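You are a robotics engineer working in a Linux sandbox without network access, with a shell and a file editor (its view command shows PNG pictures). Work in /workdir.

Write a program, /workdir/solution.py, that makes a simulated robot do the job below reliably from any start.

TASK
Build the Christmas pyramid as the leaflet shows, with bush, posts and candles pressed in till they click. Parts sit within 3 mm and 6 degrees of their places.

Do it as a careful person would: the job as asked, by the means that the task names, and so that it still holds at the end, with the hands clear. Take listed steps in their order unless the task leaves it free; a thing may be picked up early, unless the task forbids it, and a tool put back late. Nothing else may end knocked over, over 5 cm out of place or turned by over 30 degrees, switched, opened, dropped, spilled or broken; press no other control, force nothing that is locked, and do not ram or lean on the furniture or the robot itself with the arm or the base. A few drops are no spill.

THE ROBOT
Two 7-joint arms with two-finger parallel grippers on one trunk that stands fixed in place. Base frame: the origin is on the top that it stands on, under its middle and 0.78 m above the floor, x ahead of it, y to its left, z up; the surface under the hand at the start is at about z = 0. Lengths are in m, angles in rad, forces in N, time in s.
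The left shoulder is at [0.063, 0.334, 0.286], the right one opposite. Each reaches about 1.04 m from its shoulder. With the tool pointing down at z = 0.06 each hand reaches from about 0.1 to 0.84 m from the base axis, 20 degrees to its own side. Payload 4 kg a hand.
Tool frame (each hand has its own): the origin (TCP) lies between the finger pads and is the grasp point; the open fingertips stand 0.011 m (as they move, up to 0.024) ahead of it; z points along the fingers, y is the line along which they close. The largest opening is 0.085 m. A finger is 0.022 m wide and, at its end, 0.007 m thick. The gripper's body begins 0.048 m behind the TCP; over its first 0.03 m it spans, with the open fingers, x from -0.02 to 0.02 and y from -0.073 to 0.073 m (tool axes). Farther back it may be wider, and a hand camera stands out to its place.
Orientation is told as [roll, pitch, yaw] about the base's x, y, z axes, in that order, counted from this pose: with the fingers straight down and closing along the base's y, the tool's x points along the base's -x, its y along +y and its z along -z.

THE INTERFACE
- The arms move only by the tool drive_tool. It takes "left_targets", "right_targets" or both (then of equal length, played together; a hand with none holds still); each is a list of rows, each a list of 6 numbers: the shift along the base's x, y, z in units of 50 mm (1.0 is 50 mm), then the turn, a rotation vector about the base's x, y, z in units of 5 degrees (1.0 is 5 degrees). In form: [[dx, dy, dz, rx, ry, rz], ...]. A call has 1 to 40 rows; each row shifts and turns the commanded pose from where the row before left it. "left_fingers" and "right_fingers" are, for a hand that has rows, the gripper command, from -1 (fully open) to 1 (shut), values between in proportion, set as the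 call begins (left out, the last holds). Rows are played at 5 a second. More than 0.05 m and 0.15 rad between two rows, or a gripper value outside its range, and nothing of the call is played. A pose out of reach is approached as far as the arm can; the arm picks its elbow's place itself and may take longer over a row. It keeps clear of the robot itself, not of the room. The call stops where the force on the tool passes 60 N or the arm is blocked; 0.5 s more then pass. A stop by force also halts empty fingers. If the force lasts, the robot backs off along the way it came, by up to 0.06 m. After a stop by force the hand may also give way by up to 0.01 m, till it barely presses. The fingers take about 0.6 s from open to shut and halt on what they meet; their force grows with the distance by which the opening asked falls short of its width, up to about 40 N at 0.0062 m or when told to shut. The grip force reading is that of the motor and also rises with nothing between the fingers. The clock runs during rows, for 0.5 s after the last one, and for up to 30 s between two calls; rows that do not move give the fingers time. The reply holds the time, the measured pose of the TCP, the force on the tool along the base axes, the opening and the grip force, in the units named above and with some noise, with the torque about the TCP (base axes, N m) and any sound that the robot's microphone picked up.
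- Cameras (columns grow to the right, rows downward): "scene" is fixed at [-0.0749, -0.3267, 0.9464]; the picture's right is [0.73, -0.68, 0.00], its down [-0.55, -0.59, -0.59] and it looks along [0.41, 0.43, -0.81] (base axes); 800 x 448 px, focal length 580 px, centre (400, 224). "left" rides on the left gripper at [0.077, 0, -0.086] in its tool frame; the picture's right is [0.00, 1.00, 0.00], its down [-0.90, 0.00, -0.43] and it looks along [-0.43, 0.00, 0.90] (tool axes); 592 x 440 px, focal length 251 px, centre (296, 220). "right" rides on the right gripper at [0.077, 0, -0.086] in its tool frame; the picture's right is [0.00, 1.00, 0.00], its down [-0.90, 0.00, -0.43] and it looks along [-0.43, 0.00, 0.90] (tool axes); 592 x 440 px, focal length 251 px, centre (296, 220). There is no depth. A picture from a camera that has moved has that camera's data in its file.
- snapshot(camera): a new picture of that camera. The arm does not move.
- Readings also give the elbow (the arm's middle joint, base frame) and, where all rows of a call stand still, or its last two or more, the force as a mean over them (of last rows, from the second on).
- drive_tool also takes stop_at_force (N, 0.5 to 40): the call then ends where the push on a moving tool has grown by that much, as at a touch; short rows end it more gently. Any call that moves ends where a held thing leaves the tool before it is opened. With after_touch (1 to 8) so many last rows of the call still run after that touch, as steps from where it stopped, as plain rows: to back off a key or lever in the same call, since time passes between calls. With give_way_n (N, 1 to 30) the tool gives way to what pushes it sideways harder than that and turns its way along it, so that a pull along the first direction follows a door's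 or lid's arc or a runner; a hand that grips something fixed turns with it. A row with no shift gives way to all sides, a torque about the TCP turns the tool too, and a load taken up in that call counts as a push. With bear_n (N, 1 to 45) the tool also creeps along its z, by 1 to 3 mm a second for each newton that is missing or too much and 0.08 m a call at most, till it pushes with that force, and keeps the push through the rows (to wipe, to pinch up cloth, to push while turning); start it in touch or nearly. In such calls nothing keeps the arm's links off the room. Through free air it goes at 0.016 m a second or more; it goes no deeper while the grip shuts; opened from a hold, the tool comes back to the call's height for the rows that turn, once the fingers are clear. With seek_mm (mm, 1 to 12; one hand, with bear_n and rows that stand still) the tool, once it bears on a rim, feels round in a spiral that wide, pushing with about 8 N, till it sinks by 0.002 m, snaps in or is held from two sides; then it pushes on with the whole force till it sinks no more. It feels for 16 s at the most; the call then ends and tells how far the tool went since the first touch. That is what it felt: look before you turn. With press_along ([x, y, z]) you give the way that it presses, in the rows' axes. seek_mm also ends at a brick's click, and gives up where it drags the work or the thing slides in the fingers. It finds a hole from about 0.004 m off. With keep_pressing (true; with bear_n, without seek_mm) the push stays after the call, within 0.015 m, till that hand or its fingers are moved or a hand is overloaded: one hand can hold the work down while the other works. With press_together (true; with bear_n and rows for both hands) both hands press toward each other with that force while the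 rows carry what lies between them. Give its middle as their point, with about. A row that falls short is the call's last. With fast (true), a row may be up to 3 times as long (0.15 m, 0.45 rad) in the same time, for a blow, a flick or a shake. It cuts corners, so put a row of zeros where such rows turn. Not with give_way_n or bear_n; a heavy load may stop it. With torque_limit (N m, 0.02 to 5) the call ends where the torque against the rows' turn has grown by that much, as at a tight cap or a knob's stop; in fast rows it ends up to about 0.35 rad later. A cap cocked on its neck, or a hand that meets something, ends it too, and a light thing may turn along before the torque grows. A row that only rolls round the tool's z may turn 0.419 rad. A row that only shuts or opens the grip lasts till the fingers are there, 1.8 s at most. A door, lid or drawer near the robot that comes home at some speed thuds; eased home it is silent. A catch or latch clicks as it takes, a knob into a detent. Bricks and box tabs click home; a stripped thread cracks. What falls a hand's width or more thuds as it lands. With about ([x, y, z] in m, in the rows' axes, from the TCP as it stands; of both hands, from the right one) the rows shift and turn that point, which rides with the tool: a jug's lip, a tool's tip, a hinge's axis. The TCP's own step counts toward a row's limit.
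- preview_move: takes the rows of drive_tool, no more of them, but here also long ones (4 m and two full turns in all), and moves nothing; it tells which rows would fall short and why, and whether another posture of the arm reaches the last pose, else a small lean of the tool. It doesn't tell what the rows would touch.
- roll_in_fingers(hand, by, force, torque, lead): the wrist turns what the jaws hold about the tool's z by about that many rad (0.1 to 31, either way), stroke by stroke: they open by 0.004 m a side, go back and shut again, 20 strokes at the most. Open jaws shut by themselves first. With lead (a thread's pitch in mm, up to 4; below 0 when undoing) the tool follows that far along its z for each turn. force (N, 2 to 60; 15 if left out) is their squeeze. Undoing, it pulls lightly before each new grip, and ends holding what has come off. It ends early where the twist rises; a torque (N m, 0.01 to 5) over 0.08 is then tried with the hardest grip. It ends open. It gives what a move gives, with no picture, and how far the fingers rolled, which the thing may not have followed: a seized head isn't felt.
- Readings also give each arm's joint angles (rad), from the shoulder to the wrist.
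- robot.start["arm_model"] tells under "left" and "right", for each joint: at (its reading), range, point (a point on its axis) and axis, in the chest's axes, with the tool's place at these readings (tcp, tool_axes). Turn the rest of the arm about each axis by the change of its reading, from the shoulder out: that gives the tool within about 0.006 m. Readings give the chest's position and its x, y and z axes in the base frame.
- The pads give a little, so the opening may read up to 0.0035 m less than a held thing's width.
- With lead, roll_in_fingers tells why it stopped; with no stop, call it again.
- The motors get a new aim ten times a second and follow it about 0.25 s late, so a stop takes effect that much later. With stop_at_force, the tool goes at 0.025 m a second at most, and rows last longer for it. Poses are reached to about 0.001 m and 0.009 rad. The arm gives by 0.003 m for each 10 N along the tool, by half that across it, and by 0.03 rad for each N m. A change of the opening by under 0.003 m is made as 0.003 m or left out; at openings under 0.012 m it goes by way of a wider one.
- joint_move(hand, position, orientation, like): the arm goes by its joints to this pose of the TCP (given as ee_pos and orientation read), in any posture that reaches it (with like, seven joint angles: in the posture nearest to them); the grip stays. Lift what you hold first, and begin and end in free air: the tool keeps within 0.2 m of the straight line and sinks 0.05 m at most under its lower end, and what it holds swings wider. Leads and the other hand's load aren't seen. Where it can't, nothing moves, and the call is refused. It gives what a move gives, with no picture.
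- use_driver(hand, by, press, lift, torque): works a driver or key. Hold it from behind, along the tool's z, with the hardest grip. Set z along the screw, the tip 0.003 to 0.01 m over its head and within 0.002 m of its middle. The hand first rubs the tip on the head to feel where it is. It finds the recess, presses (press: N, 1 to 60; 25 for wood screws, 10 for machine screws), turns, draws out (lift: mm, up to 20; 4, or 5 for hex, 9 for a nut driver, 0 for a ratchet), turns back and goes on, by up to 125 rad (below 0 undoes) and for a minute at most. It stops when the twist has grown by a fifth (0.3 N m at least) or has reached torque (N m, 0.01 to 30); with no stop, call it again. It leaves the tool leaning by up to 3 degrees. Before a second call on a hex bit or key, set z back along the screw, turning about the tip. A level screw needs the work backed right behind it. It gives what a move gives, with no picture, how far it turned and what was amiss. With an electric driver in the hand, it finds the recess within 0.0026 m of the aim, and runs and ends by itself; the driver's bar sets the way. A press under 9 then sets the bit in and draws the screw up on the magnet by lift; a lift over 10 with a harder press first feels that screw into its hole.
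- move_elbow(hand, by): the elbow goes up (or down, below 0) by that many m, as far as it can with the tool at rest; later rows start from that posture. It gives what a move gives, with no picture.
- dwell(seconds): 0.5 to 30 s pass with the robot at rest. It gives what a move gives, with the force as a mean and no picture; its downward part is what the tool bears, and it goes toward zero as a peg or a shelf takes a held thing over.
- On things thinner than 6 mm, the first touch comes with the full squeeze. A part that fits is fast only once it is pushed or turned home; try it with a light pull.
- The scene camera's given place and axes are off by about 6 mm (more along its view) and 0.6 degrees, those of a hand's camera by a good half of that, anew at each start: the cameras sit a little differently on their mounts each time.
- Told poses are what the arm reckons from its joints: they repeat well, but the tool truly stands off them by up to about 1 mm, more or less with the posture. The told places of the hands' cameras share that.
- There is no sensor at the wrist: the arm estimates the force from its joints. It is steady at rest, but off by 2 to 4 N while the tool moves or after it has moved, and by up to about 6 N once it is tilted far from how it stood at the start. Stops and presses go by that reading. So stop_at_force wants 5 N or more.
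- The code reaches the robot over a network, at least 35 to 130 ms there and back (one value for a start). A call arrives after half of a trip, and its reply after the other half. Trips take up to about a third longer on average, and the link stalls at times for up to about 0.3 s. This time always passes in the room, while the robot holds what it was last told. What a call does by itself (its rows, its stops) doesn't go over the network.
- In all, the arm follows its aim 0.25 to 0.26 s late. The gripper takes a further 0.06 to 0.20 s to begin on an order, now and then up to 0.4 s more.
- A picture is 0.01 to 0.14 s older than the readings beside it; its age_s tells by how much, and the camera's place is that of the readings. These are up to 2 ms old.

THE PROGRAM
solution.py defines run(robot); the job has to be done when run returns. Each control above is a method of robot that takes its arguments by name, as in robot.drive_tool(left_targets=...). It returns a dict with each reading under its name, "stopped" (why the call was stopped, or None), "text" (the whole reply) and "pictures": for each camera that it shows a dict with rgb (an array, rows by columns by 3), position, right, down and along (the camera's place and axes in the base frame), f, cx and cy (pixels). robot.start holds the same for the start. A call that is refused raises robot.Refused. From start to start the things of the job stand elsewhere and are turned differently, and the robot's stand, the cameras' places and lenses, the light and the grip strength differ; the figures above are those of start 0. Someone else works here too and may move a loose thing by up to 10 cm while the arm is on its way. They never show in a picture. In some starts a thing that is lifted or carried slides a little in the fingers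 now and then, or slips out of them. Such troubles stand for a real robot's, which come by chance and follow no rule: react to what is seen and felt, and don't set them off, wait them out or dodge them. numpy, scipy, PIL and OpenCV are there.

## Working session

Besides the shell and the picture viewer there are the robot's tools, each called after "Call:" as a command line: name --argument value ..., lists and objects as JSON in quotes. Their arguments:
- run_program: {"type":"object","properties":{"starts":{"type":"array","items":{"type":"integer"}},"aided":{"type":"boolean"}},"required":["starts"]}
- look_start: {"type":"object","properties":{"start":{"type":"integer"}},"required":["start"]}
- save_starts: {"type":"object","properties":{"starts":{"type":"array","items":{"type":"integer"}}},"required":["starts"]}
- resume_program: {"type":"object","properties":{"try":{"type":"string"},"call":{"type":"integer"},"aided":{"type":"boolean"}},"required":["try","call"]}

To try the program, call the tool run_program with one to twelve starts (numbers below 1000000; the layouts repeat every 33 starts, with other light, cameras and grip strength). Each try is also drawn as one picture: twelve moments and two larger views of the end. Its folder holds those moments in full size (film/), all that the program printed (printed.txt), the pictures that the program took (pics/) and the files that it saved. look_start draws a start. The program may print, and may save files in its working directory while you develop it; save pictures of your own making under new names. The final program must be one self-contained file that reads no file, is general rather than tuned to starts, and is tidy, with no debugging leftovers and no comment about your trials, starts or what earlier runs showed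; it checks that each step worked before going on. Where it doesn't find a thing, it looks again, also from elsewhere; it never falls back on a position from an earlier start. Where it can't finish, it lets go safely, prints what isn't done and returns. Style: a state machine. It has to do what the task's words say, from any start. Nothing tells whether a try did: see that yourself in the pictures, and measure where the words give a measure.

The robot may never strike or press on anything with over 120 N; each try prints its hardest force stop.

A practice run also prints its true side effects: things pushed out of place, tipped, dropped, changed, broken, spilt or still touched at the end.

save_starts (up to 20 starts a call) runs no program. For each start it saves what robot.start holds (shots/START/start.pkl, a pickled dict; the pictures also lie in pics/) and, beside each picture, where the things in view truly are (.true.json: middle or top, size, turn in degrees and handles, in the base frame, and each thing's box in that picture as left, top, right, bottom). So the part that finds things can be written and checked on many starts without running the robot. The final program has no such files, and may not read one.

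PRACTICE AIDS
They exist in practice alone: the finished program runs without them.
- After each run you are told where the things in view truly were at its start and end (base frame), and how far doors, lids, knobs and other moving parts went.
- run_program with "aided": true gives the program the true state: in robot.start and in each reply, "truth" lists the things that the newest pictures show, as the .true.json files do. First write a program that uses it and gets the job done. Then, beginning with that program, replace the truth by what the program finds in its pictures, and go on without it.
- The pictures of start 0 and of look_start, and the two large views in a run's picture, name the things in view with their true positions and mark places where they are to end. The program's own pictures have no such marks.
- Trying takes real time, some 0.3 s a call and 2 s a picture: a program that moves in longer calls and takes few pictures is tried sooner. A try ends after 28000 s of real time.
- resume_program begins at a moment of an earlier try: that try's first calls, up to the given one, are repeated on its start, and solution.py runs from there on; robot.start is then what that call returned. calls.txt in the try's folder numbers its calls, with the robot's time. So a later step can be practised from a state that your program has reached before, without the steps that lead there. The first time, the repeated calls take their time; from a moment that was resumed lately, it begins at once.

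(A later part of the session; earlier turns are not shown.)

View /workdir/v/a.jpg

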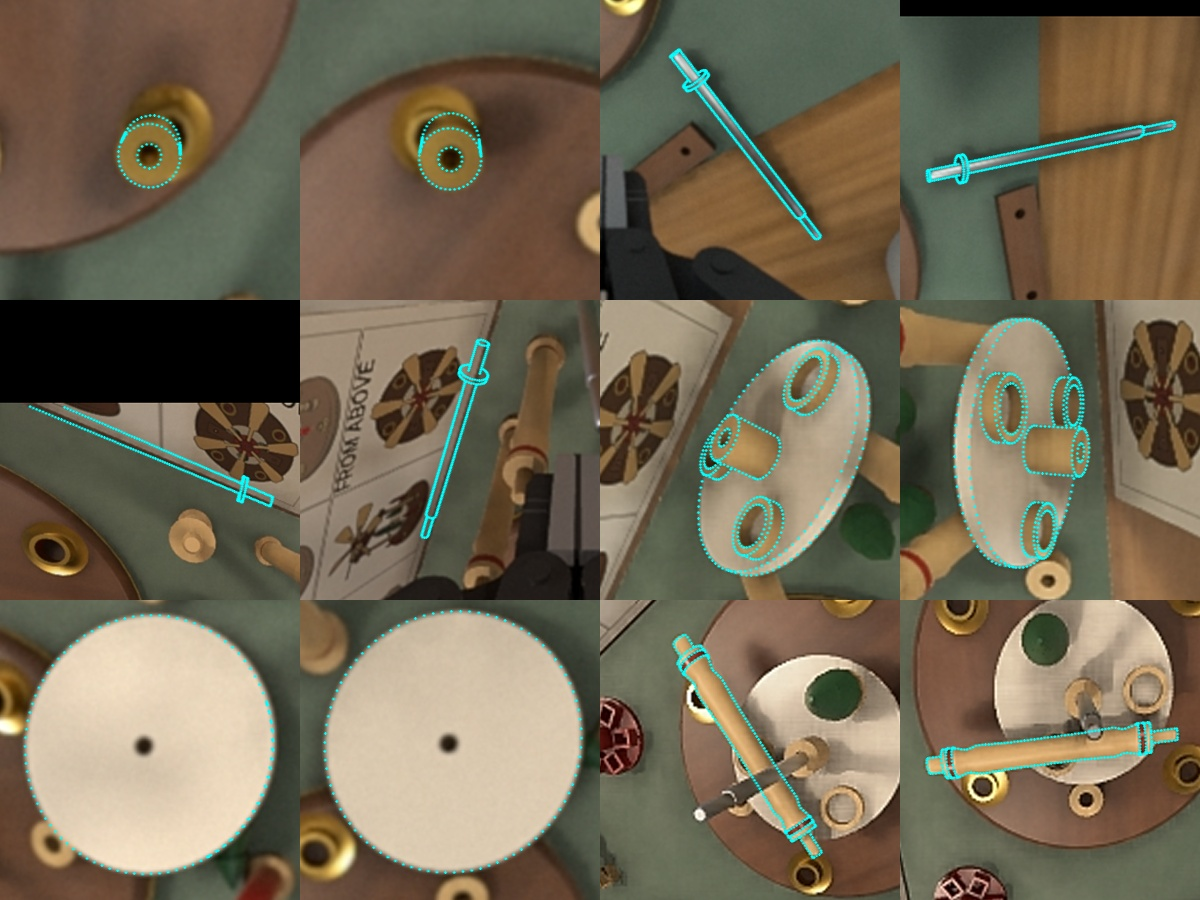

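```bash
cd /workdir && wc -l src/*.py && cat build.sh
```

```text
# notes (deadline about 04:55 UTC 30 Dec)
shots/0..32 saved. tab.py tabulates truth.
Leaflet order: 1 foot,2 bush(click),3 spindle,4 turntable over spindle,5 3 spruces,6 2 posts(click),7 beam,8 4 candles(click),9 hub,10 6 vanes
Layout: foot (0.36,fy) fy in -0.08..0.12; mat top z .009; all 33 layouts count as 'shown' already (say so at the end).
Scattered: beam (x .07-.2, maybe tilted on mat edge), vanes 1-3 fallen (tilt 33, 87...), spruce may lie (starts 5,6,32), turntable tilted on mat edge.
mont.py out cols scale files.. makes a montage. runs/004_start0/pics has close-ups (left: hub,bush,vanes; right 135-159: candles, posts, spindle, turntable)
drive_tool silently falls short (no 'stopped') if other arm is near / J7 limit -> check poses, use joint_move(like=) w/ own IK. J7=+-pi when camera faces own arm base.
Plan: model-based edge fitting (multi-view), hand-eye self-calibration on foot, generic grasp planner w/ collision model, in-hand measurement, recovery from drops.
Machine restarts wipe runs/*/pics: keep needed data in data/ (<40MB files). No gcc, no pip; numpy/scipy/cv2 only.
Source is in src/*.py (concatenated by build.sh into solution.py); experiments in dev/
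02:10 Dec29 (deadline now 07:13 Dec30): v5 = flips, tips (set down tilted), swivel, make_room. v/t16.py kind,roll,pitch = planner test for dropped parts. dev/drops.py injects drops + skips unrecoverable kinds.
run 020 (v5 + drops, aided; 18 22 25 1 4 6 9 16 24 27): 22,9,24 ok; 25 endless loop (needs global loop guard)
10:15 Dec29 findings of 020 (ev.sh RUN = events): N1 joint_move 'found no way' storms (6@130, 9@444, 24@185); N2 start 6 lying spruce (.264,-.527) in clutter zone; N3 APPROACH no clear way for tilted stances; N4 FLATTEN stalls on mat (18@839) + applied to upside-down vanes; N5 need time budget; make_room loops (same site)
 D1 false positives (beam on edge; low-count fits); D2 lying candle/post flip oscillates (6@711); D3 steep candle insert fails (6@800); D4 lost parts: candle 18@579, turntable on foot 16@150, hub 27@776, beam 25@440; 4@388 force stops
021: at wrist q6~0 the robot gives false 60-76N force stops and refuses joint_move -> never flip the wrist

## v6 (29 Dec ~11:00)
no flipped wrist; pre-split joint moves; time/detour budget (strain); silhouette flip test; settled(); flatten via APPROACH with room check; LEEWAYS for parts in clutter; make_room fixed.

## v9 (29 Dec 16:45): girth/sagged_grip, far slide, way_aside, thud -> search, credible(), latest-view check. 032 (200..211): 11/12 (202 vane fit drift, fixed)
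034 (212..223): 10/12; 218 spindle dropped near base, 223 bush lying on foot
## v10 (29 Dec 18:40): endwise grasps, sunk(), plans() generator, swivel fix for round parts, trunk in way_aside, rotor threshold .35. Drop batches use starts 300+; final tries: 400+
   119 src/10_geometry.py
   102 src/20_arm.py
   163 src/30_shapes.py
    82 src/40_parts.py
    55 src/45_gripper.py
   209 src/50_vision.py
    28 src/55_calibrate.py
   246 src/58_search.py
   186 src/60_hand.py
   362 src/65_world.py
   420 src/70_plan.py
   211 src/75_measure.py
   574 src/80_job.py
  2757 total
#!/bin/bash
# build.sh            final program
# build.sh dev [stop after N fitted parts [extra.py]]     (resume finds its checkpoint by itself)
cd /workdir
if [ "$1" = dev ]; then
  cat src/*.py dev/harness.py $3 > solution.py
  echo "STOP=${2:-99}" >> solution.py
else cat src/*.py | grep -v '#dev$' > solution.py; fi
python3 -c "import ast;ast.parse(open('solution.py').read())" && wc -l solution.py
```

```bash
cd /workdir && cat src/75_measure.py
```

```text
# ---------------------------------------------------------------- keeping track of the parts

FOUND = 0.42    # the score from which a fit is believed


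def around(point, reach):
    return point[0] - reach, point[0] + reach, point[1] - reach, point[1] + reach


def occluders(world, thing):
    """What stands about and may hide a thing."""
    return world.bodies(thing, *(hand.load for hand in world.hands))


def fit_grip(world, hand, views):
    """Fits the held part's pose. One camera sees too little of a slide between the pads; with two it is sought."""
    shape, others, start, axes = hand.load.kind.shape, occluders(world, hand.load), hand.held, hand.tool[:3, :3]
    pivot = carry(inverse(hand.grip), (fingertip(hand.opening) - 6 * MM) * Z)
    notch = min(6 * DEG, 5 * MM / np.linalg.norm(shape.sparse - pivot, axis=1).max())

    def fit_from(place, loose, **options):
        spread = (loose * MM, 0.7 * MM, loose * MM, 1 * DEG, 1.5 * loose * DEG, 1 * DEG)
        return refine(shape, place, views, spread, others, axes=axes, pivot=pivot, **options)

    def best_slide(shifts, notches):
        slides = [nudge(start, np.r_[axes @ (x * MM, 0, z * MM), axes[:, 1] * k * notch], carry(start, pivot))
                  for x, z in shifts for k in notches]
        rough = sorted((fit_from(place, 2, slacks=(3, 2, 1.5)) for place in slides), key=lambda fit: -fit.score)
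        return best_fit(fit_from(fit.place, 2) for fit in rough[:4])

    watched = len(views) > 1
    kept = fit_from(start, 2 if watched else 0.7)
    if not watched and kept.score > 0.5:
        return kept
    slid = best_slide([(0, 0), (0, 4), (0, 8), (0, 12), (0, -4), (4, 2), (-4, 2)], (0, 1, -1, 2.2, -2.2, 3.7, -3.7, 5.5, -5.5))
    log('grip', kept.score, kept.count, eul(inverse(hand.tool) @ kept.place @ inverse(hand.grip)), 'slid', slid.score, eul(inverse(hand.tool) @ slid.place @ inverse(hand.grip)), 'was', truth_of(hand.link, Thing(hand.load.kind, start)), 'now', truth_of(hand.link, Thing(hand.load.kind, kept.place))[1:2], detail=slid.score < kept.score + 0.05 and gap(kept.place, start)[0] < 0.002)  #dev
    fit = slid if slid.score > kept.score + (0.05 if watched else 0.12) else kept
    if watched and fit.score < 0.5:
        far = best_slide(itertools.product((-6, 0, 6), range(-12, 43, 6)), np.arange(-13.5, 14, 1.5))
        log('far slide', far.score, far.count, eul(inverse(hand.tool) @ far.place @ inverse(hand.grip)))  #dev
        if far.score > max(0.5, fit.score + 0.1):
            return far
    return fit


def track_foot(world, views):
    """Finds the foot anew, even where it has been moved; tells whether it is where the views would show it."""
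    foot = world.first(FOOT)
    spread = [2 * MM] * 2 + [0.7 * MM] + [0.05 * DEG] * 2 + [1.5 * DEG]
    fit = refine(FOOT.shape, foot.place, views, spread, occluders(world, foot))
    log('foot', fit.score, fit.count, eul(fit.place), detail=fit.score > 0.55)  #dev
    if fit.count < 100:
        return True
    if fit.score < FOUND:
        fit = best_fit([fit, *search(FOOT, views, around(foot.middle, 0.15), world)])
    if fit.score > FOUND:
        world.shift(foot, min(likenesses(FOOT, fit.place), key=lambda place: gap(place, foot.place)[1]))
    return fit.score > FOUND


def register(world, view):
    """Corrects a view's place so that it agrees with the other camera on where the foot is."""
    foot = world.first(FOOT)
    fit = refine(FOOT.shape, foot.place, [view], [2 * MM] * 3 + [0.05 * DEG] * 3, occluders(world, foot))
    log('register', fit.score, fit.count, eul(inverse(foot.place) @ fit.place), detail=fit.score > 0.5 and fit.count > 100)  #dev
    if fit.score > FOUND:
        view.told = foot.place @ inverse(fit.place) @ view.told


def track_spindle(world, views):
    """Finds how the spindle leans in its bush; tells whether it was seen."""
    spindle, pivot = world.first(SPINDLE), 0.01 * Z
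    upright, others = STEPS[SPINDLE].resting(spindle.parent, 0), occluders(world, spindle)
    starts = [nudge(upright, np.r_[0, 0, 0, lean * DEG], carry(upright, pivot)) for lean in [0 * X, *0.8 * circle(6)]]
    fits = [refine(SPINDLE.shape, start, views, [0.3 * MM] * 3 + [0.5 * DEG] * 2 + [0.01 * DEG], others, pivot=pivot)
            for start in starts]
    fit = max(fits, key=lambda fit: fit.score - 0.02 * (lean_of(fit.place) / DEG) ** 2)
    seen = fit.score > 0.35 and lean_of(fit.place) < 2.5 * DEG
    log('spindle', fit.score, fit.count, eul(fit.place), truth_of(world.hands[0].link, Thing(SPINDLE, fit.place)), detail=fit.score > 0.5)  #dev
    for v in views: show('spindle', v, [(SPINDLE.shape, fit.place)], others, carry(fit.place, 0.16 * Z))  #dev
    if seen:
        world.shift(spindle, fit.place)
    return seen


def track_rotor(world, rotor, views):
    """Finds how the turntable or the hub has turned and tipped; tells whether it was seen."""
    kind, others, period = rotor.kind, occluders(world, rotor), 2 * math.pi / rotor.kind.folds
    centre = STEPS[SPINDLE].resting(world.first(FOOT), 0) @ STEPS[kind].seats[0]
    spread = [1 * MM] * 2 + [0.6 * MM] + [1.2 * DEG] * 2 + [8 * DEG]
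    starts = [pose(centre[:3, 3], turn(Z * (yaw_of(rotor.place) + angle))) for angle in (steps(period, 9 * DEG) - 0.5) * period]
    fit = best_fit(refine(kind.shape, start, views, spread, others) for start in [rotor.place, *starts])
    log(kind.name, fit.score, fit.count, eul(fit.place), truth_of(world.hands[0].link, Thing(kind, fit.place)), detail=fit.score > 0.55 and gap(fit.place, rotor.place)[1] < 3 * DEG)  #dev
    if fit.score < 0.35 or fit.count < 60:
        return False
    place = min(likenesses(kind, fit.place), key=lambda p: gap(p, rotor.place)[1])
    riders = [t for t in world.things if t.parent is rotor and not t.doubted]
    if gap(place, rotor.place)[1] > 6 * DEG and 0 < len(riders) < kind.folds:
        solid = world.bodies(*riders, *(hand.load for hand in world.hands))
        place = max(likenesses(kind, place), key=lambda p: sum(
            refine(t.kind.shape, p @ inverse(rotor.place) @ t.place, views, [1 * MM] * 3 + [2 * DEG] * 3, solid).score
            for t in riders))
    world.shift(rotor, place)
    return True


def in_seat(world, thing, views):
    """Whether the views show a fitted part in its seat; None where they show too little of it."""
    kind, step = thing.kind, STEPS[thing.kind]
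    rest = step.resting(thing.parent, thing.seat)
    if kind in (TURNTABLE, HUB):
        track_rotor(world, thing, views)
        rest = spun_like(rest, thing.place)
    lean = 0.6 * DEG if kind is SPINDLE else 2 * DEG
    fit = refine(kind.shape, rest, views, [1.2 * MM] * 3 + [lean] * 2 + [2.5 * DEG], occluders(world, thing), pivot=0 * Z)
    distance, angle = gap(rest, fit.place)
    good = fit.score > 0.36 and distance < 3.5 * MM and angle < 6 * DEG
    log('seat?', kind.name, thing.seat, good, fit.score, fit.count, eul(inverse(rest) @ fit.place), truth_of(world.hands[0].link, Thing(kind, fit.place)), detail=good and fit.score > 0.52)  #dev
    for v in views[:1 if good else 3]: show('seat', v, [(kind.shape, fit.place)], occluders(world, thing))  #dev
    if fit.count < 30:
        return None
    if good and kind not in (SPINDLE, TURNTABLE, HUB) and not thing.fast:
        thing.place = fit.place
    return good


def stuck(world, thing, views):
    """The best fit for a part that stands above its seat."""
    step = STEPS[thing.kind]
    rest = spun_like(step.resting(thing.parent, thing.seat), thing.place)
    return best_fit(refine(thing.kind.shape, shifted(rest, rise * Z), views, [3 * MM] * 3 + [8 * DEG] * 3, occluders(world, thing))
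                    for rise in np.arange(4 * MM, step.depth + 3 * MM, 4 * MM))


def pinned(world, thing):
    """Whether a part cannot have left its seat, as it has clicked or another is threaded on over it."""
    stack = (SPINDLE, *THREADED)
    over = stack[stack.index(thing.kind) + 1:] if thing.kind in stack else ()
    return thing.fast or any(not t.doubts for kind in over for t in world.fitted(kind))


def review_fitted(world, views):
    """Doubts the fitted parts that are not seen in their seats, and frees those that are seen above them."""
    track_foot(world, views)
    for thing in [t for kind in STEPS for t in world.fitted(kind)]:
        near = nearest_views(views, thing.middle, 5)
        verdict = in_seat(world, thing, near) if near and thing in world.things and not thing.fast else None
        if verdict is None:
            continue
        thing.doubts = 0 if verdict or pinned(world, thing) else thing.doubts + 1
        if thing.doubted:
            fit = stuck(world, thing, near)
            log('stuck?', fit.score, eul(fit.place))  #dev
            if fit.score > 0.55 and not np.less(gap(fit.place, thing.place), (3.5 * MM, 8 * DEG)).all():
                world.remove(thing)
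                world.add(thing.kind, fit.place)


def review_loose(world, things, views):
    """Corrects the poses of loose parts that the views show well; gives those that seem to be gone."""
    gone = []
    for thing in things:
        near = nearest_views(views, thing.middle, 4)
        if len(near) >= 2:
            fit = locate(thing.kind, thing.place, near, world, occluders(world, thing))
            if fit.count > 60 and fit.score > 0.55:
                thing.place = fit.place
            elif fit.count > 100 and fit.score < 0.3 and thing.kind is not VANE_HOLDER:
                log('gone', thing.kind.name, fit.score, fit.count, eul(thing.place))  #dev
                gone.append(thing)
    return gone


def leaners(world, kind, views, others):
    """Fits for a kind of part in those of its stands that are not known to be taken."""
    stands = [place for shape, place in world.stands if shape is STANDS.get(kind)
              and all(gap(place, thing.place)[0] > 0.01 for thing in world.all(kind))]
    nears = [nearest_views(views, carry(place, kind.shape.middle), 4) for place in stands]
    return [locate_in_stand(kind, place, near, world, others) for place, near in zip(stands, nears) if len(near) > 1]


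def credible(kind, fit, doubted, mirages):
    """Whether a fit is neither a part that may still be in its seat nor one that has often proved false from near by."""
    strong = fit.score > 0.55
    if any(overlap(kind.shape, fit.place, *t.body) for t in doubted if not strong or gap(fit.place, t.place)[0] < 6 * MM):
        return False
    return sum(other is kind and gap(fit.place, place)[0] < 0.015 for other, place in mirages) < (5 if strong else 2)


def find_missing(world, views, box, mirages):
    """Adds the missing parts that the views show; gives the places of matches too poor to be believed."""
    leads = []
    for kind in (TURNTABLE, HUB, BEAM, POST, SPINDLE, CANDLE, SPRUCE, VANE, BUSH, VANE_HOLDER):
        for model in (stood(kind), kind) if kind in STANDS else (kind,):
            wanted, doubted = world.missing(kind), [t for t in world.all(kind) if t.doubted]
            if not wanted:
                break
            others = world.bodies(*doubted)
            fits = search(model, views, box, world, others, wanted, leaners(world, model, views, others))
            log('found', kind.name, [f.score for f in fits[:wanted + 1]], [eul(f.place).round().astype(int).tolist() for f in fits[:wanted]] if kind is not VANE_HOLDER else '')  #dev
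            fits = [fit for fit in fits if credible(kind, fit, doubted, mirages)]
            for fit in fits[:wanted]:
                if fit.score > FOUND + 0.08 * bool(doubted):
                    world.add(kind, fit.place)
                    if model is not kind:
                        world.stands.append((STANDS[kind], fit.place))
                elif kind is not VANE_HOLDER:
                    leads.append(fit)
    return [fit.place[:3, 3] for fit in sorted(leads, key=lambda fit: -fit.score) if fit.score > 0.3]
```

```bash
cd /workdir && cat src/58_search.py
```

```text
# ---------------------------------------------------------------- finding parts

TILE = 0.048
SHIFTS = np.array([(x, y, 0) for x in np.arange(-22, 23, 4) for y in np.arange(-22, 23, 4)], np.float32) * MM


def laid(shape, rotation, spot):
    """The pose of a shape turned this way, with its middle over a spot and its lowest point on it."""
    height = (shape.skin @ rotation[2]).min()
    return pose(spot - (rotation @ shape.middle) * (1, 1, 0) - height * Z, rotation)


def rest_turn(yaw, roll, pitch):
    return turn(Z * yaw) @ turn(Y * pitch * DEG) @ turn(X * roll * DEG)


@functools.cache
def lies(kind):
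    """Each way in which a part can lie at the origin, finely enough for a first match."""
    out = []
    for roll, pitch in kind.rests:
        upright = (roll, pitch) == (0, 0)
        span = 2 * math.pi / (max(kind.folds, 1) if upright else 1)
        count = 1 if upright and not kind.folds else math.ceil(span * min(kind.shape.radius, 0.09) / (7 * MM))
        out += [laid(kind.shape, rest_turn(span * k / count, roll, pitch), np.zeros(3)) for k in range(count)]
    return np.array(out)


@functools.cache
def tumbles(kind):
    """Each way in which a part can be turned, with its middle at the origin."""
    shape = kind.shape
    lengthwise = turn(-Y * math.pi / 2) if kind in (BEAM, VANE) else np.eye(3)
    spacing, spins = min(0.3, 9 * MM / shape.radius), np.arange(0, 2 * math.pi / kind.folds, 0.5) if kind.folds else (0,)
    rotations = [turn(Z * yaw) @ turn(Y * lean) @ turn(Z * spin) @ lengthwise for lean in steps(math.pi, spacing) * math.pi
                 for yaw in steps(2 * math.pi * math.sin(lean), spacing) * 2 * math.pi for spin in spins]
    return [pose(-rotation @ shape.middle, rotation) for rotation in rotations]


@functools.cache
def sketch(shape, direction):
    """A few contour points, with tangents and paints, as seen from about this direction."""
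    look = unit(direction if any(direction[:2]) else (0.5, 0, direction[2]))
    points, tangents, _, paints = shape.contour(shape.middle + 0.3 * look)
    length = np.cumsum(np.linalg.norm(np.cross(tangents, look), axis=1))
    picks = np.searchsorted(length, steps(40, 1) * length[-1])
    return points[picks], tangents[picks], np.searchsorted(shape.palette, paints[picks])


def edge_scores(shape, view, maps, places, shifts):
    """How well the picture's edges agree with a shape in each of some poses, at each of some shifts."""
    camera, turns, origins = view.camera, places[:, :3, :3], places[:, :3, 3]
    looks = unit(np.einsum("hji,hj->hi", turns, camera[:3, 3] - origins) - shape.middle)
    points, tangents, paints = map(np.array, zip(*(sketch(shape, tuple(d)) for d in (4 * looks).round())))
    seen = (points @ turns.transpose(0, 2, 1) + (origins - camera[:3, 3])[:, None]) @ camera[:3, :3]
    along = tangents @ turns.transpose(0, 2, 1) @ camera[:3, :3]
    along = along[..., :2] - seen[..., :2] * along[..., 2:] / np.maximum(seen[..., 2:], 0.01)
    heading = (np.arctan2(along[..., 0], -along[..., 1]) * HEADINGS / math.pi).round().astype(np.int32) % HEADINGS
    x, y, z = (seen[..., k, None].astype(np.float32) + (shifts @ camera[:3, k]).astype(np.float32) for k in range(3))
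    scale = np.float32(view.focal / 2) / np.maximum(z, np.float32(0.01))
    height, width = maps.shape[2:]
    columns = np.clip(x * scale + np.float32(view.centre[0] / 2 + 0.5), 0, width - 1).astype(np.int32)
    rows = np.clip(y * scale + np.float32(view.centre[1] / 2 + 0.5), 0, height - 1).astype(np.int32)
    layer = ((paints * HEADINGS + heading) * height).astype(np.int32)
    return maps.take((layer[..., None] + rows) * width + columns).mean(1, dtype=np.float32) / 255


def painted(shape, place, views, others=()):
    """How well the colours on a shape's visible skin agree with its paints."""
    found = [np.zeros(0)]
    for view in views:
        points, _, outward, paints = view.contour(shape, place, others)
        rim = outward.any(1)
        pixels = view.project(carry(place, points[rim]))
        inward = unit(pixels - view.project(carry(place, points[rim] + 1e-4 * outward[rim])))
        colours = view.lookup(view.rgb, pixels + 2 * inward)
        found += [view.likeness(paint, colours[paints[rim] == paint]) for paint in shape.palette]
    found = np.concatenate(found)
    return float(found.sum() / max(len(found), 10))


def nearest_views(views, point, count):
    return sorted((v for v in views if v.shows(point)), key=lambda v: np.linalg.norm(v.camera[:3, 3] - point))[:count]


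def filling(shape, view, near):
    """A measure for poses near this one: the area in square mm by which its paints outweigh others in a shape's silhouette."""
    area = (np.linalg.norm(carry(near, shape.middle) - view.camera[:3, 3]) / view.focal / MM) ** 2
    likeness = np.max([view.likeness(paint, view.rgb) for paint in shape.palette], 0)
    votes = (2 * likeness - 1) * view.free * area
    return lambda place: float(votes[view.silhouette(shape, place) > 0].sum())


def either_way(kind, fit, views, fit_from):
    """Turns a fit end for end if the views speak clearly for that."""
    fillings = [filling(kind.shape, view, fit.place) for view in views]

    def filled(place):
        return sum(measure(place) for measure in fillings)

    def merit(fit):
        return (fit.score - 0.25) * fit.count + filled(fit.place) / 10

    slides = [pose(z * MM * Z) for z in ((0,) if kind.folds or kind is BUSH else range(-9, 10))]
    kept, flipped = (fit_from(max((place @ slide for slide in slides), key=filled)) for place in (fit.place, fit.place @ kind.flip))
    kept = max(fit, kept, key=merit)
    log('flip?', kind.name, len(views), merit(flipped) - merit(kept), (filled(flipped.place) - filled(kept.place)) / 10, detail=True)  #dev
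    return flipped if merit(flipped) > merit(kept) + 4 else kept


def settled(kind, place, world):
    """The pose in which a part would rest on a level top, if it leans nearly like that."""
    lean = min((pitch * DEG for _, pitch in kind.rests), key=lambda lean: abs(lean - lean_of(place)))
    if kind is VANE or abs(lean - lean_of(place)) > 20 * DEG:
        return None
    axis, spot = math.cos(lean) * Z + math.sin(lean) * unit(level(place[:3, 2])), level(carry(place, kind.shape.middle))
    return laid(kind.shape, swing(place[:3, 2], axis) @ place[:3, :3], spot + world.floor(spot, kind) * Z)


def locate(kind, start, views, world, others=()):
    """Fits a loose part from a rough pose; it counts as resting on a level top where that fits as well."""
    shape, spread, slacks = kind.shape, [6 * MM] * 3 + [12 * DEG] * 3, (4, 3, 3, 2, 2, 1.5, 1.2, 1, 0.8)
    fit = refine(shape, start, views, spread, others, slacks)
    sunk = world.sunk(shape, fit.place)
    if sunk > 1.5 * MM:
        raised = shifted(fit.place, (sunk - 0.5 * MM) * Z)
        fit = refine(shape, raised, views, [3 * MM, 3 * MM, 0.2 * MM] + [3 * DEG] * 3, others, slacks[3:])
    rest = settled(kind, fit.place, world)
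    if rest is not None:
        tilt = 0.1 * DEG + 0.01 * lean_of(rest)
        calm = [4 * MM, 4 * MM, 0.7 * MM, tilt, tilt, 6 * DEG]
        resting = refine(shape, rest, views, calm, others, slacks[3:])
        if resting.score > fit.score - 0.02:
            fit, spread = resting, calm
    if kind.flip is not None and fit.score > 0.35 and lean_of(fit.place) > 20 * DEG * (kind is not BUSH):
        fit = either_way(kind, fit, views, lambda place: refine(shape, place, views, spread, others, slacks[4:]))
    fit.score *= (0.5 + 0.5 * min(1.0, painted(shape, fit.place, views, others) / 0.7)) * min(1.0, fit.count / 50)
    return fit


def locate_in_stand(kind, stand, views, world, others):
    """Fits a slim part that may lean far in its stand."""
    pivot, spread = 4 * MM * Z, [0.7 * MM] * 3 + [3 * DEG] * 2 + [0.01 * DEG]
    leans = np.concatenate([[0 * X]] + [5 * ring * DEG * circle(6 * ring) for ring in (1, 2, 3)])
    fits = (refine(kind.shape, nudge(stand, np.r_[0, 0, 0, lean], carry(stand, pivot)), views, spread, others,
                   (3, 2, 1.5, 1), pivot=pivot) for lean in leans)
    return locate(kind, best_fit(fits).place, views, world, others)


def overlap(shape, place, other, where):
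    """Whether two shapes would stand in each other; one may well rest on the foot."""
    if np.linalg.norm(carry(place, shape.middle) - carry(where, other.middle)) > shape.radius + other.radius:
        return False
    points = carry(place, shape.skin[::3])
    counted = points[:, 2] > (FOOT_TOP + 2.5 * MM if other is FOOT.shape and points[:, 2].min() > FOOT_TOP - 3 * MM else -1)
    return (counted & (other.distance(carry(inverse(where), points)) < 2 * MM)).mean() > 0.25


def resting_guesses(kind, views, maps, box, world):
    """Scores and poses for a part that rests on a level top."""
    shape = kind.shape
    for x, y in itertools.product(np.arange(box[0] + TILE / 2, box[1] + TILE / 2, TILE),
                                  np.arange(box[2] + TILE / 2, box[3] + TILE / 2, TILE)):
        spot = np.array([x, y, np.mean([world.floor((x + dx, y + dy), kind) for dx, dy, _ in SHIFTS[::13]])])
        near = nearest_views(views, spot + 0.015 * Z, 3)
        probes = spot + np.concatenate([1.5 * SHIFTS + z * Z for z in (0.008, 0.024)])
        if near and np.mean([view.paint_at(shape.main_paint, probes) for view in near], 0).max() > 0.6:
            places = pose(spot) @ lies(kind)
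            scores = np.mean([edge_scores(shape, view, maps(view), places, SHIFTS) for view in near], 0)
            for lie in np.argsort(-scores.max(1))[:3]:
                yield scores[lie].max(), shifted(places[lie], SHIFTS[scores[lie].argmax()])


def perched_guesses(kind, views, maps, box, world):
    """Scores and poses for a part that leans or lies on others: first its paint has to agree, then its edges."""
    shape, cell, rim = kind.shape, 4 * MM, math.ceil(kind.shape.radius / (4 * MM)) + 1
    grid = np.stack(np.mgrid[box[0]:box[1]:cell, box[2]:box[3]:cell, cell:0.17:cell], -1)
    shown = [view.shows(grid) for view in views]
    votes = sum(seen * view.paint_at(shape.main_paint, grid) for view, seen in zip(views, shown)) / np.maximum(sum(shown), 2)
    points = grid[votes > 0.5]
    free = np.min([other.distance(carry(inverse(where), points)) for other, where in [world.mat, *world.bodies()]], 0) > 2 * MM
    votes[votes > 0.5] *= free & (world.zone_room(points) > -5 * MM) & (points[:, 2] > MAT_TOP)
    votes = np.pad(ndimage.maximum_filter(votes, 3) > 0.5, rim)
    strides, inner = np.array(votes.strides), (slice(rim, -rim),) * 3
    painted_cells = ndimage.binary_dilation(votes, iterations=3)[inner]
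    cells, middle = (np.argwhere(painted_cells) + rim) @ strides, grid[painted_cells]
    probes, _, paints = sketch(shape, (1, 1, 3))
    probes = probes[shape.palette[paints] == shape.main_paint][::3]
    for place in tumbles(kind):
        alive, misses = np.arange(len(cells)), np.zeros(len(cells), np.int8)
        for offset in (carry(place, probes) / cell).round().astype(int) @ strides:
            misses = misses + ~votes.ravel()[cells[alive] + offset]
            alive, misses = alive[misses <= len(probes) // 5], misses[misses <= len(probes) // 5]
        if len(alive):
            centre = middle[alive].mean(0)
            places, shifts = shifted(place, centre)[None], middle[alive] - centre
            scores = np.mean([edge_scores(shape, view, maps(view), places, shifts)[0] for view in views], 0)
            yield scores.max(), shifted(places[0], shifts[scores.argmax()])


def endless(kind, fit, views, others):
    """Whether a fit of the spindle lies along a mere stripe, which goes on beyond its ends."""
    slid = (refine(kind.shape, fit.place @ pose(way * Z), views, [0.7 * MM] * 3 + [0.5 * DEG] * 3, others, (1.5, 1, 0.8))
            for way in (0, 0.05, -0.05))
    scores = [f.score for f in slid]; log('endless?', scores, eul(fit.place), detail=True)  #dev
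    return max(scores[1:]) > 0.84 * scores[0]


def search(kind, views, box, world, others=(), count=1, known=(), guess=resting_guesses):
    """The best fits for a kind of part within a box (x0, x1, y0, y1) on the table, best first."""
    shape, fits, tried = kind.shape, list(known), []
    maps = functools.cache(lambda view: np.array([view.evidence(paint) for paint in shape.palette]))
    for score, place in sorted(guess(kind, views, maps, box, world), key=lambda guess: -guess[0]):
        if score < 0.3 or len(tried) >= 12 + 9 * count:
            break
        repeats = sum(gap(place, other)[0] < 0.012 for other in tried)
        if repeats < 5 and not any(overlap(shape, place, *other) for other in others):
            near = nearest_views(views, carry(place, shape.middle), 4)
            fits.append(locate(kind, place, near, world, others))
            tried.append(place)
            if kind is SPINDLE and fits[-1].score > 0.3 and endless(kind, fits[-1], near, others):
                fits[-1].score /= 2
    best = []
    for fit in sorted(fits, key=lambda fit: -fit.score):
        if not any(overlap(shape, fit.place, *other) for other in [*others, *((shape, b.place) for b in best)]):
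            best.append(fit)
    return best


def find_mat(views, foot):
    """The mat under the foot, as a shape and its pose."""
    cell, size = 3 * MM, 400
    grid = foot[:3, 3] + cell * np.stack(np.broadcast_arrays(*(np.ogrid[:size, :size]), size / 2), -1) - cell * size / 2
    votes, counts = np.zeros((2, size, size))
    for view in views:
        shown = view.shows(grid)
        votes += shown * view.paint_at("mat", grid)
        counts += shown
    green = cv2.morphologyEx((votes > 0.55 * np.maximum(counts, 1)).astype(np.uint8), cv2.MORPH_OPEN, np.ones((7, 7)))
    labels, _ = ndimage.label(green | (np.linalg.norm(grid - foot[:3, 3], axis=2) < 0.14))
    points = grid[labels == labels[size // 2, size // 2]][:, :2]
    (x, y), (length, width), angle = cv2.minAreaRect((points / MM).astype(np.float32))
    slab = Shape([Prism("mat", rect(-length / 2, length / 2, -width / 2, width / 2), -20, 0)], 50)
    return slab, pose((x * MM, y * MM, MAT_TOP), turn(Z * angle * DEG))
```

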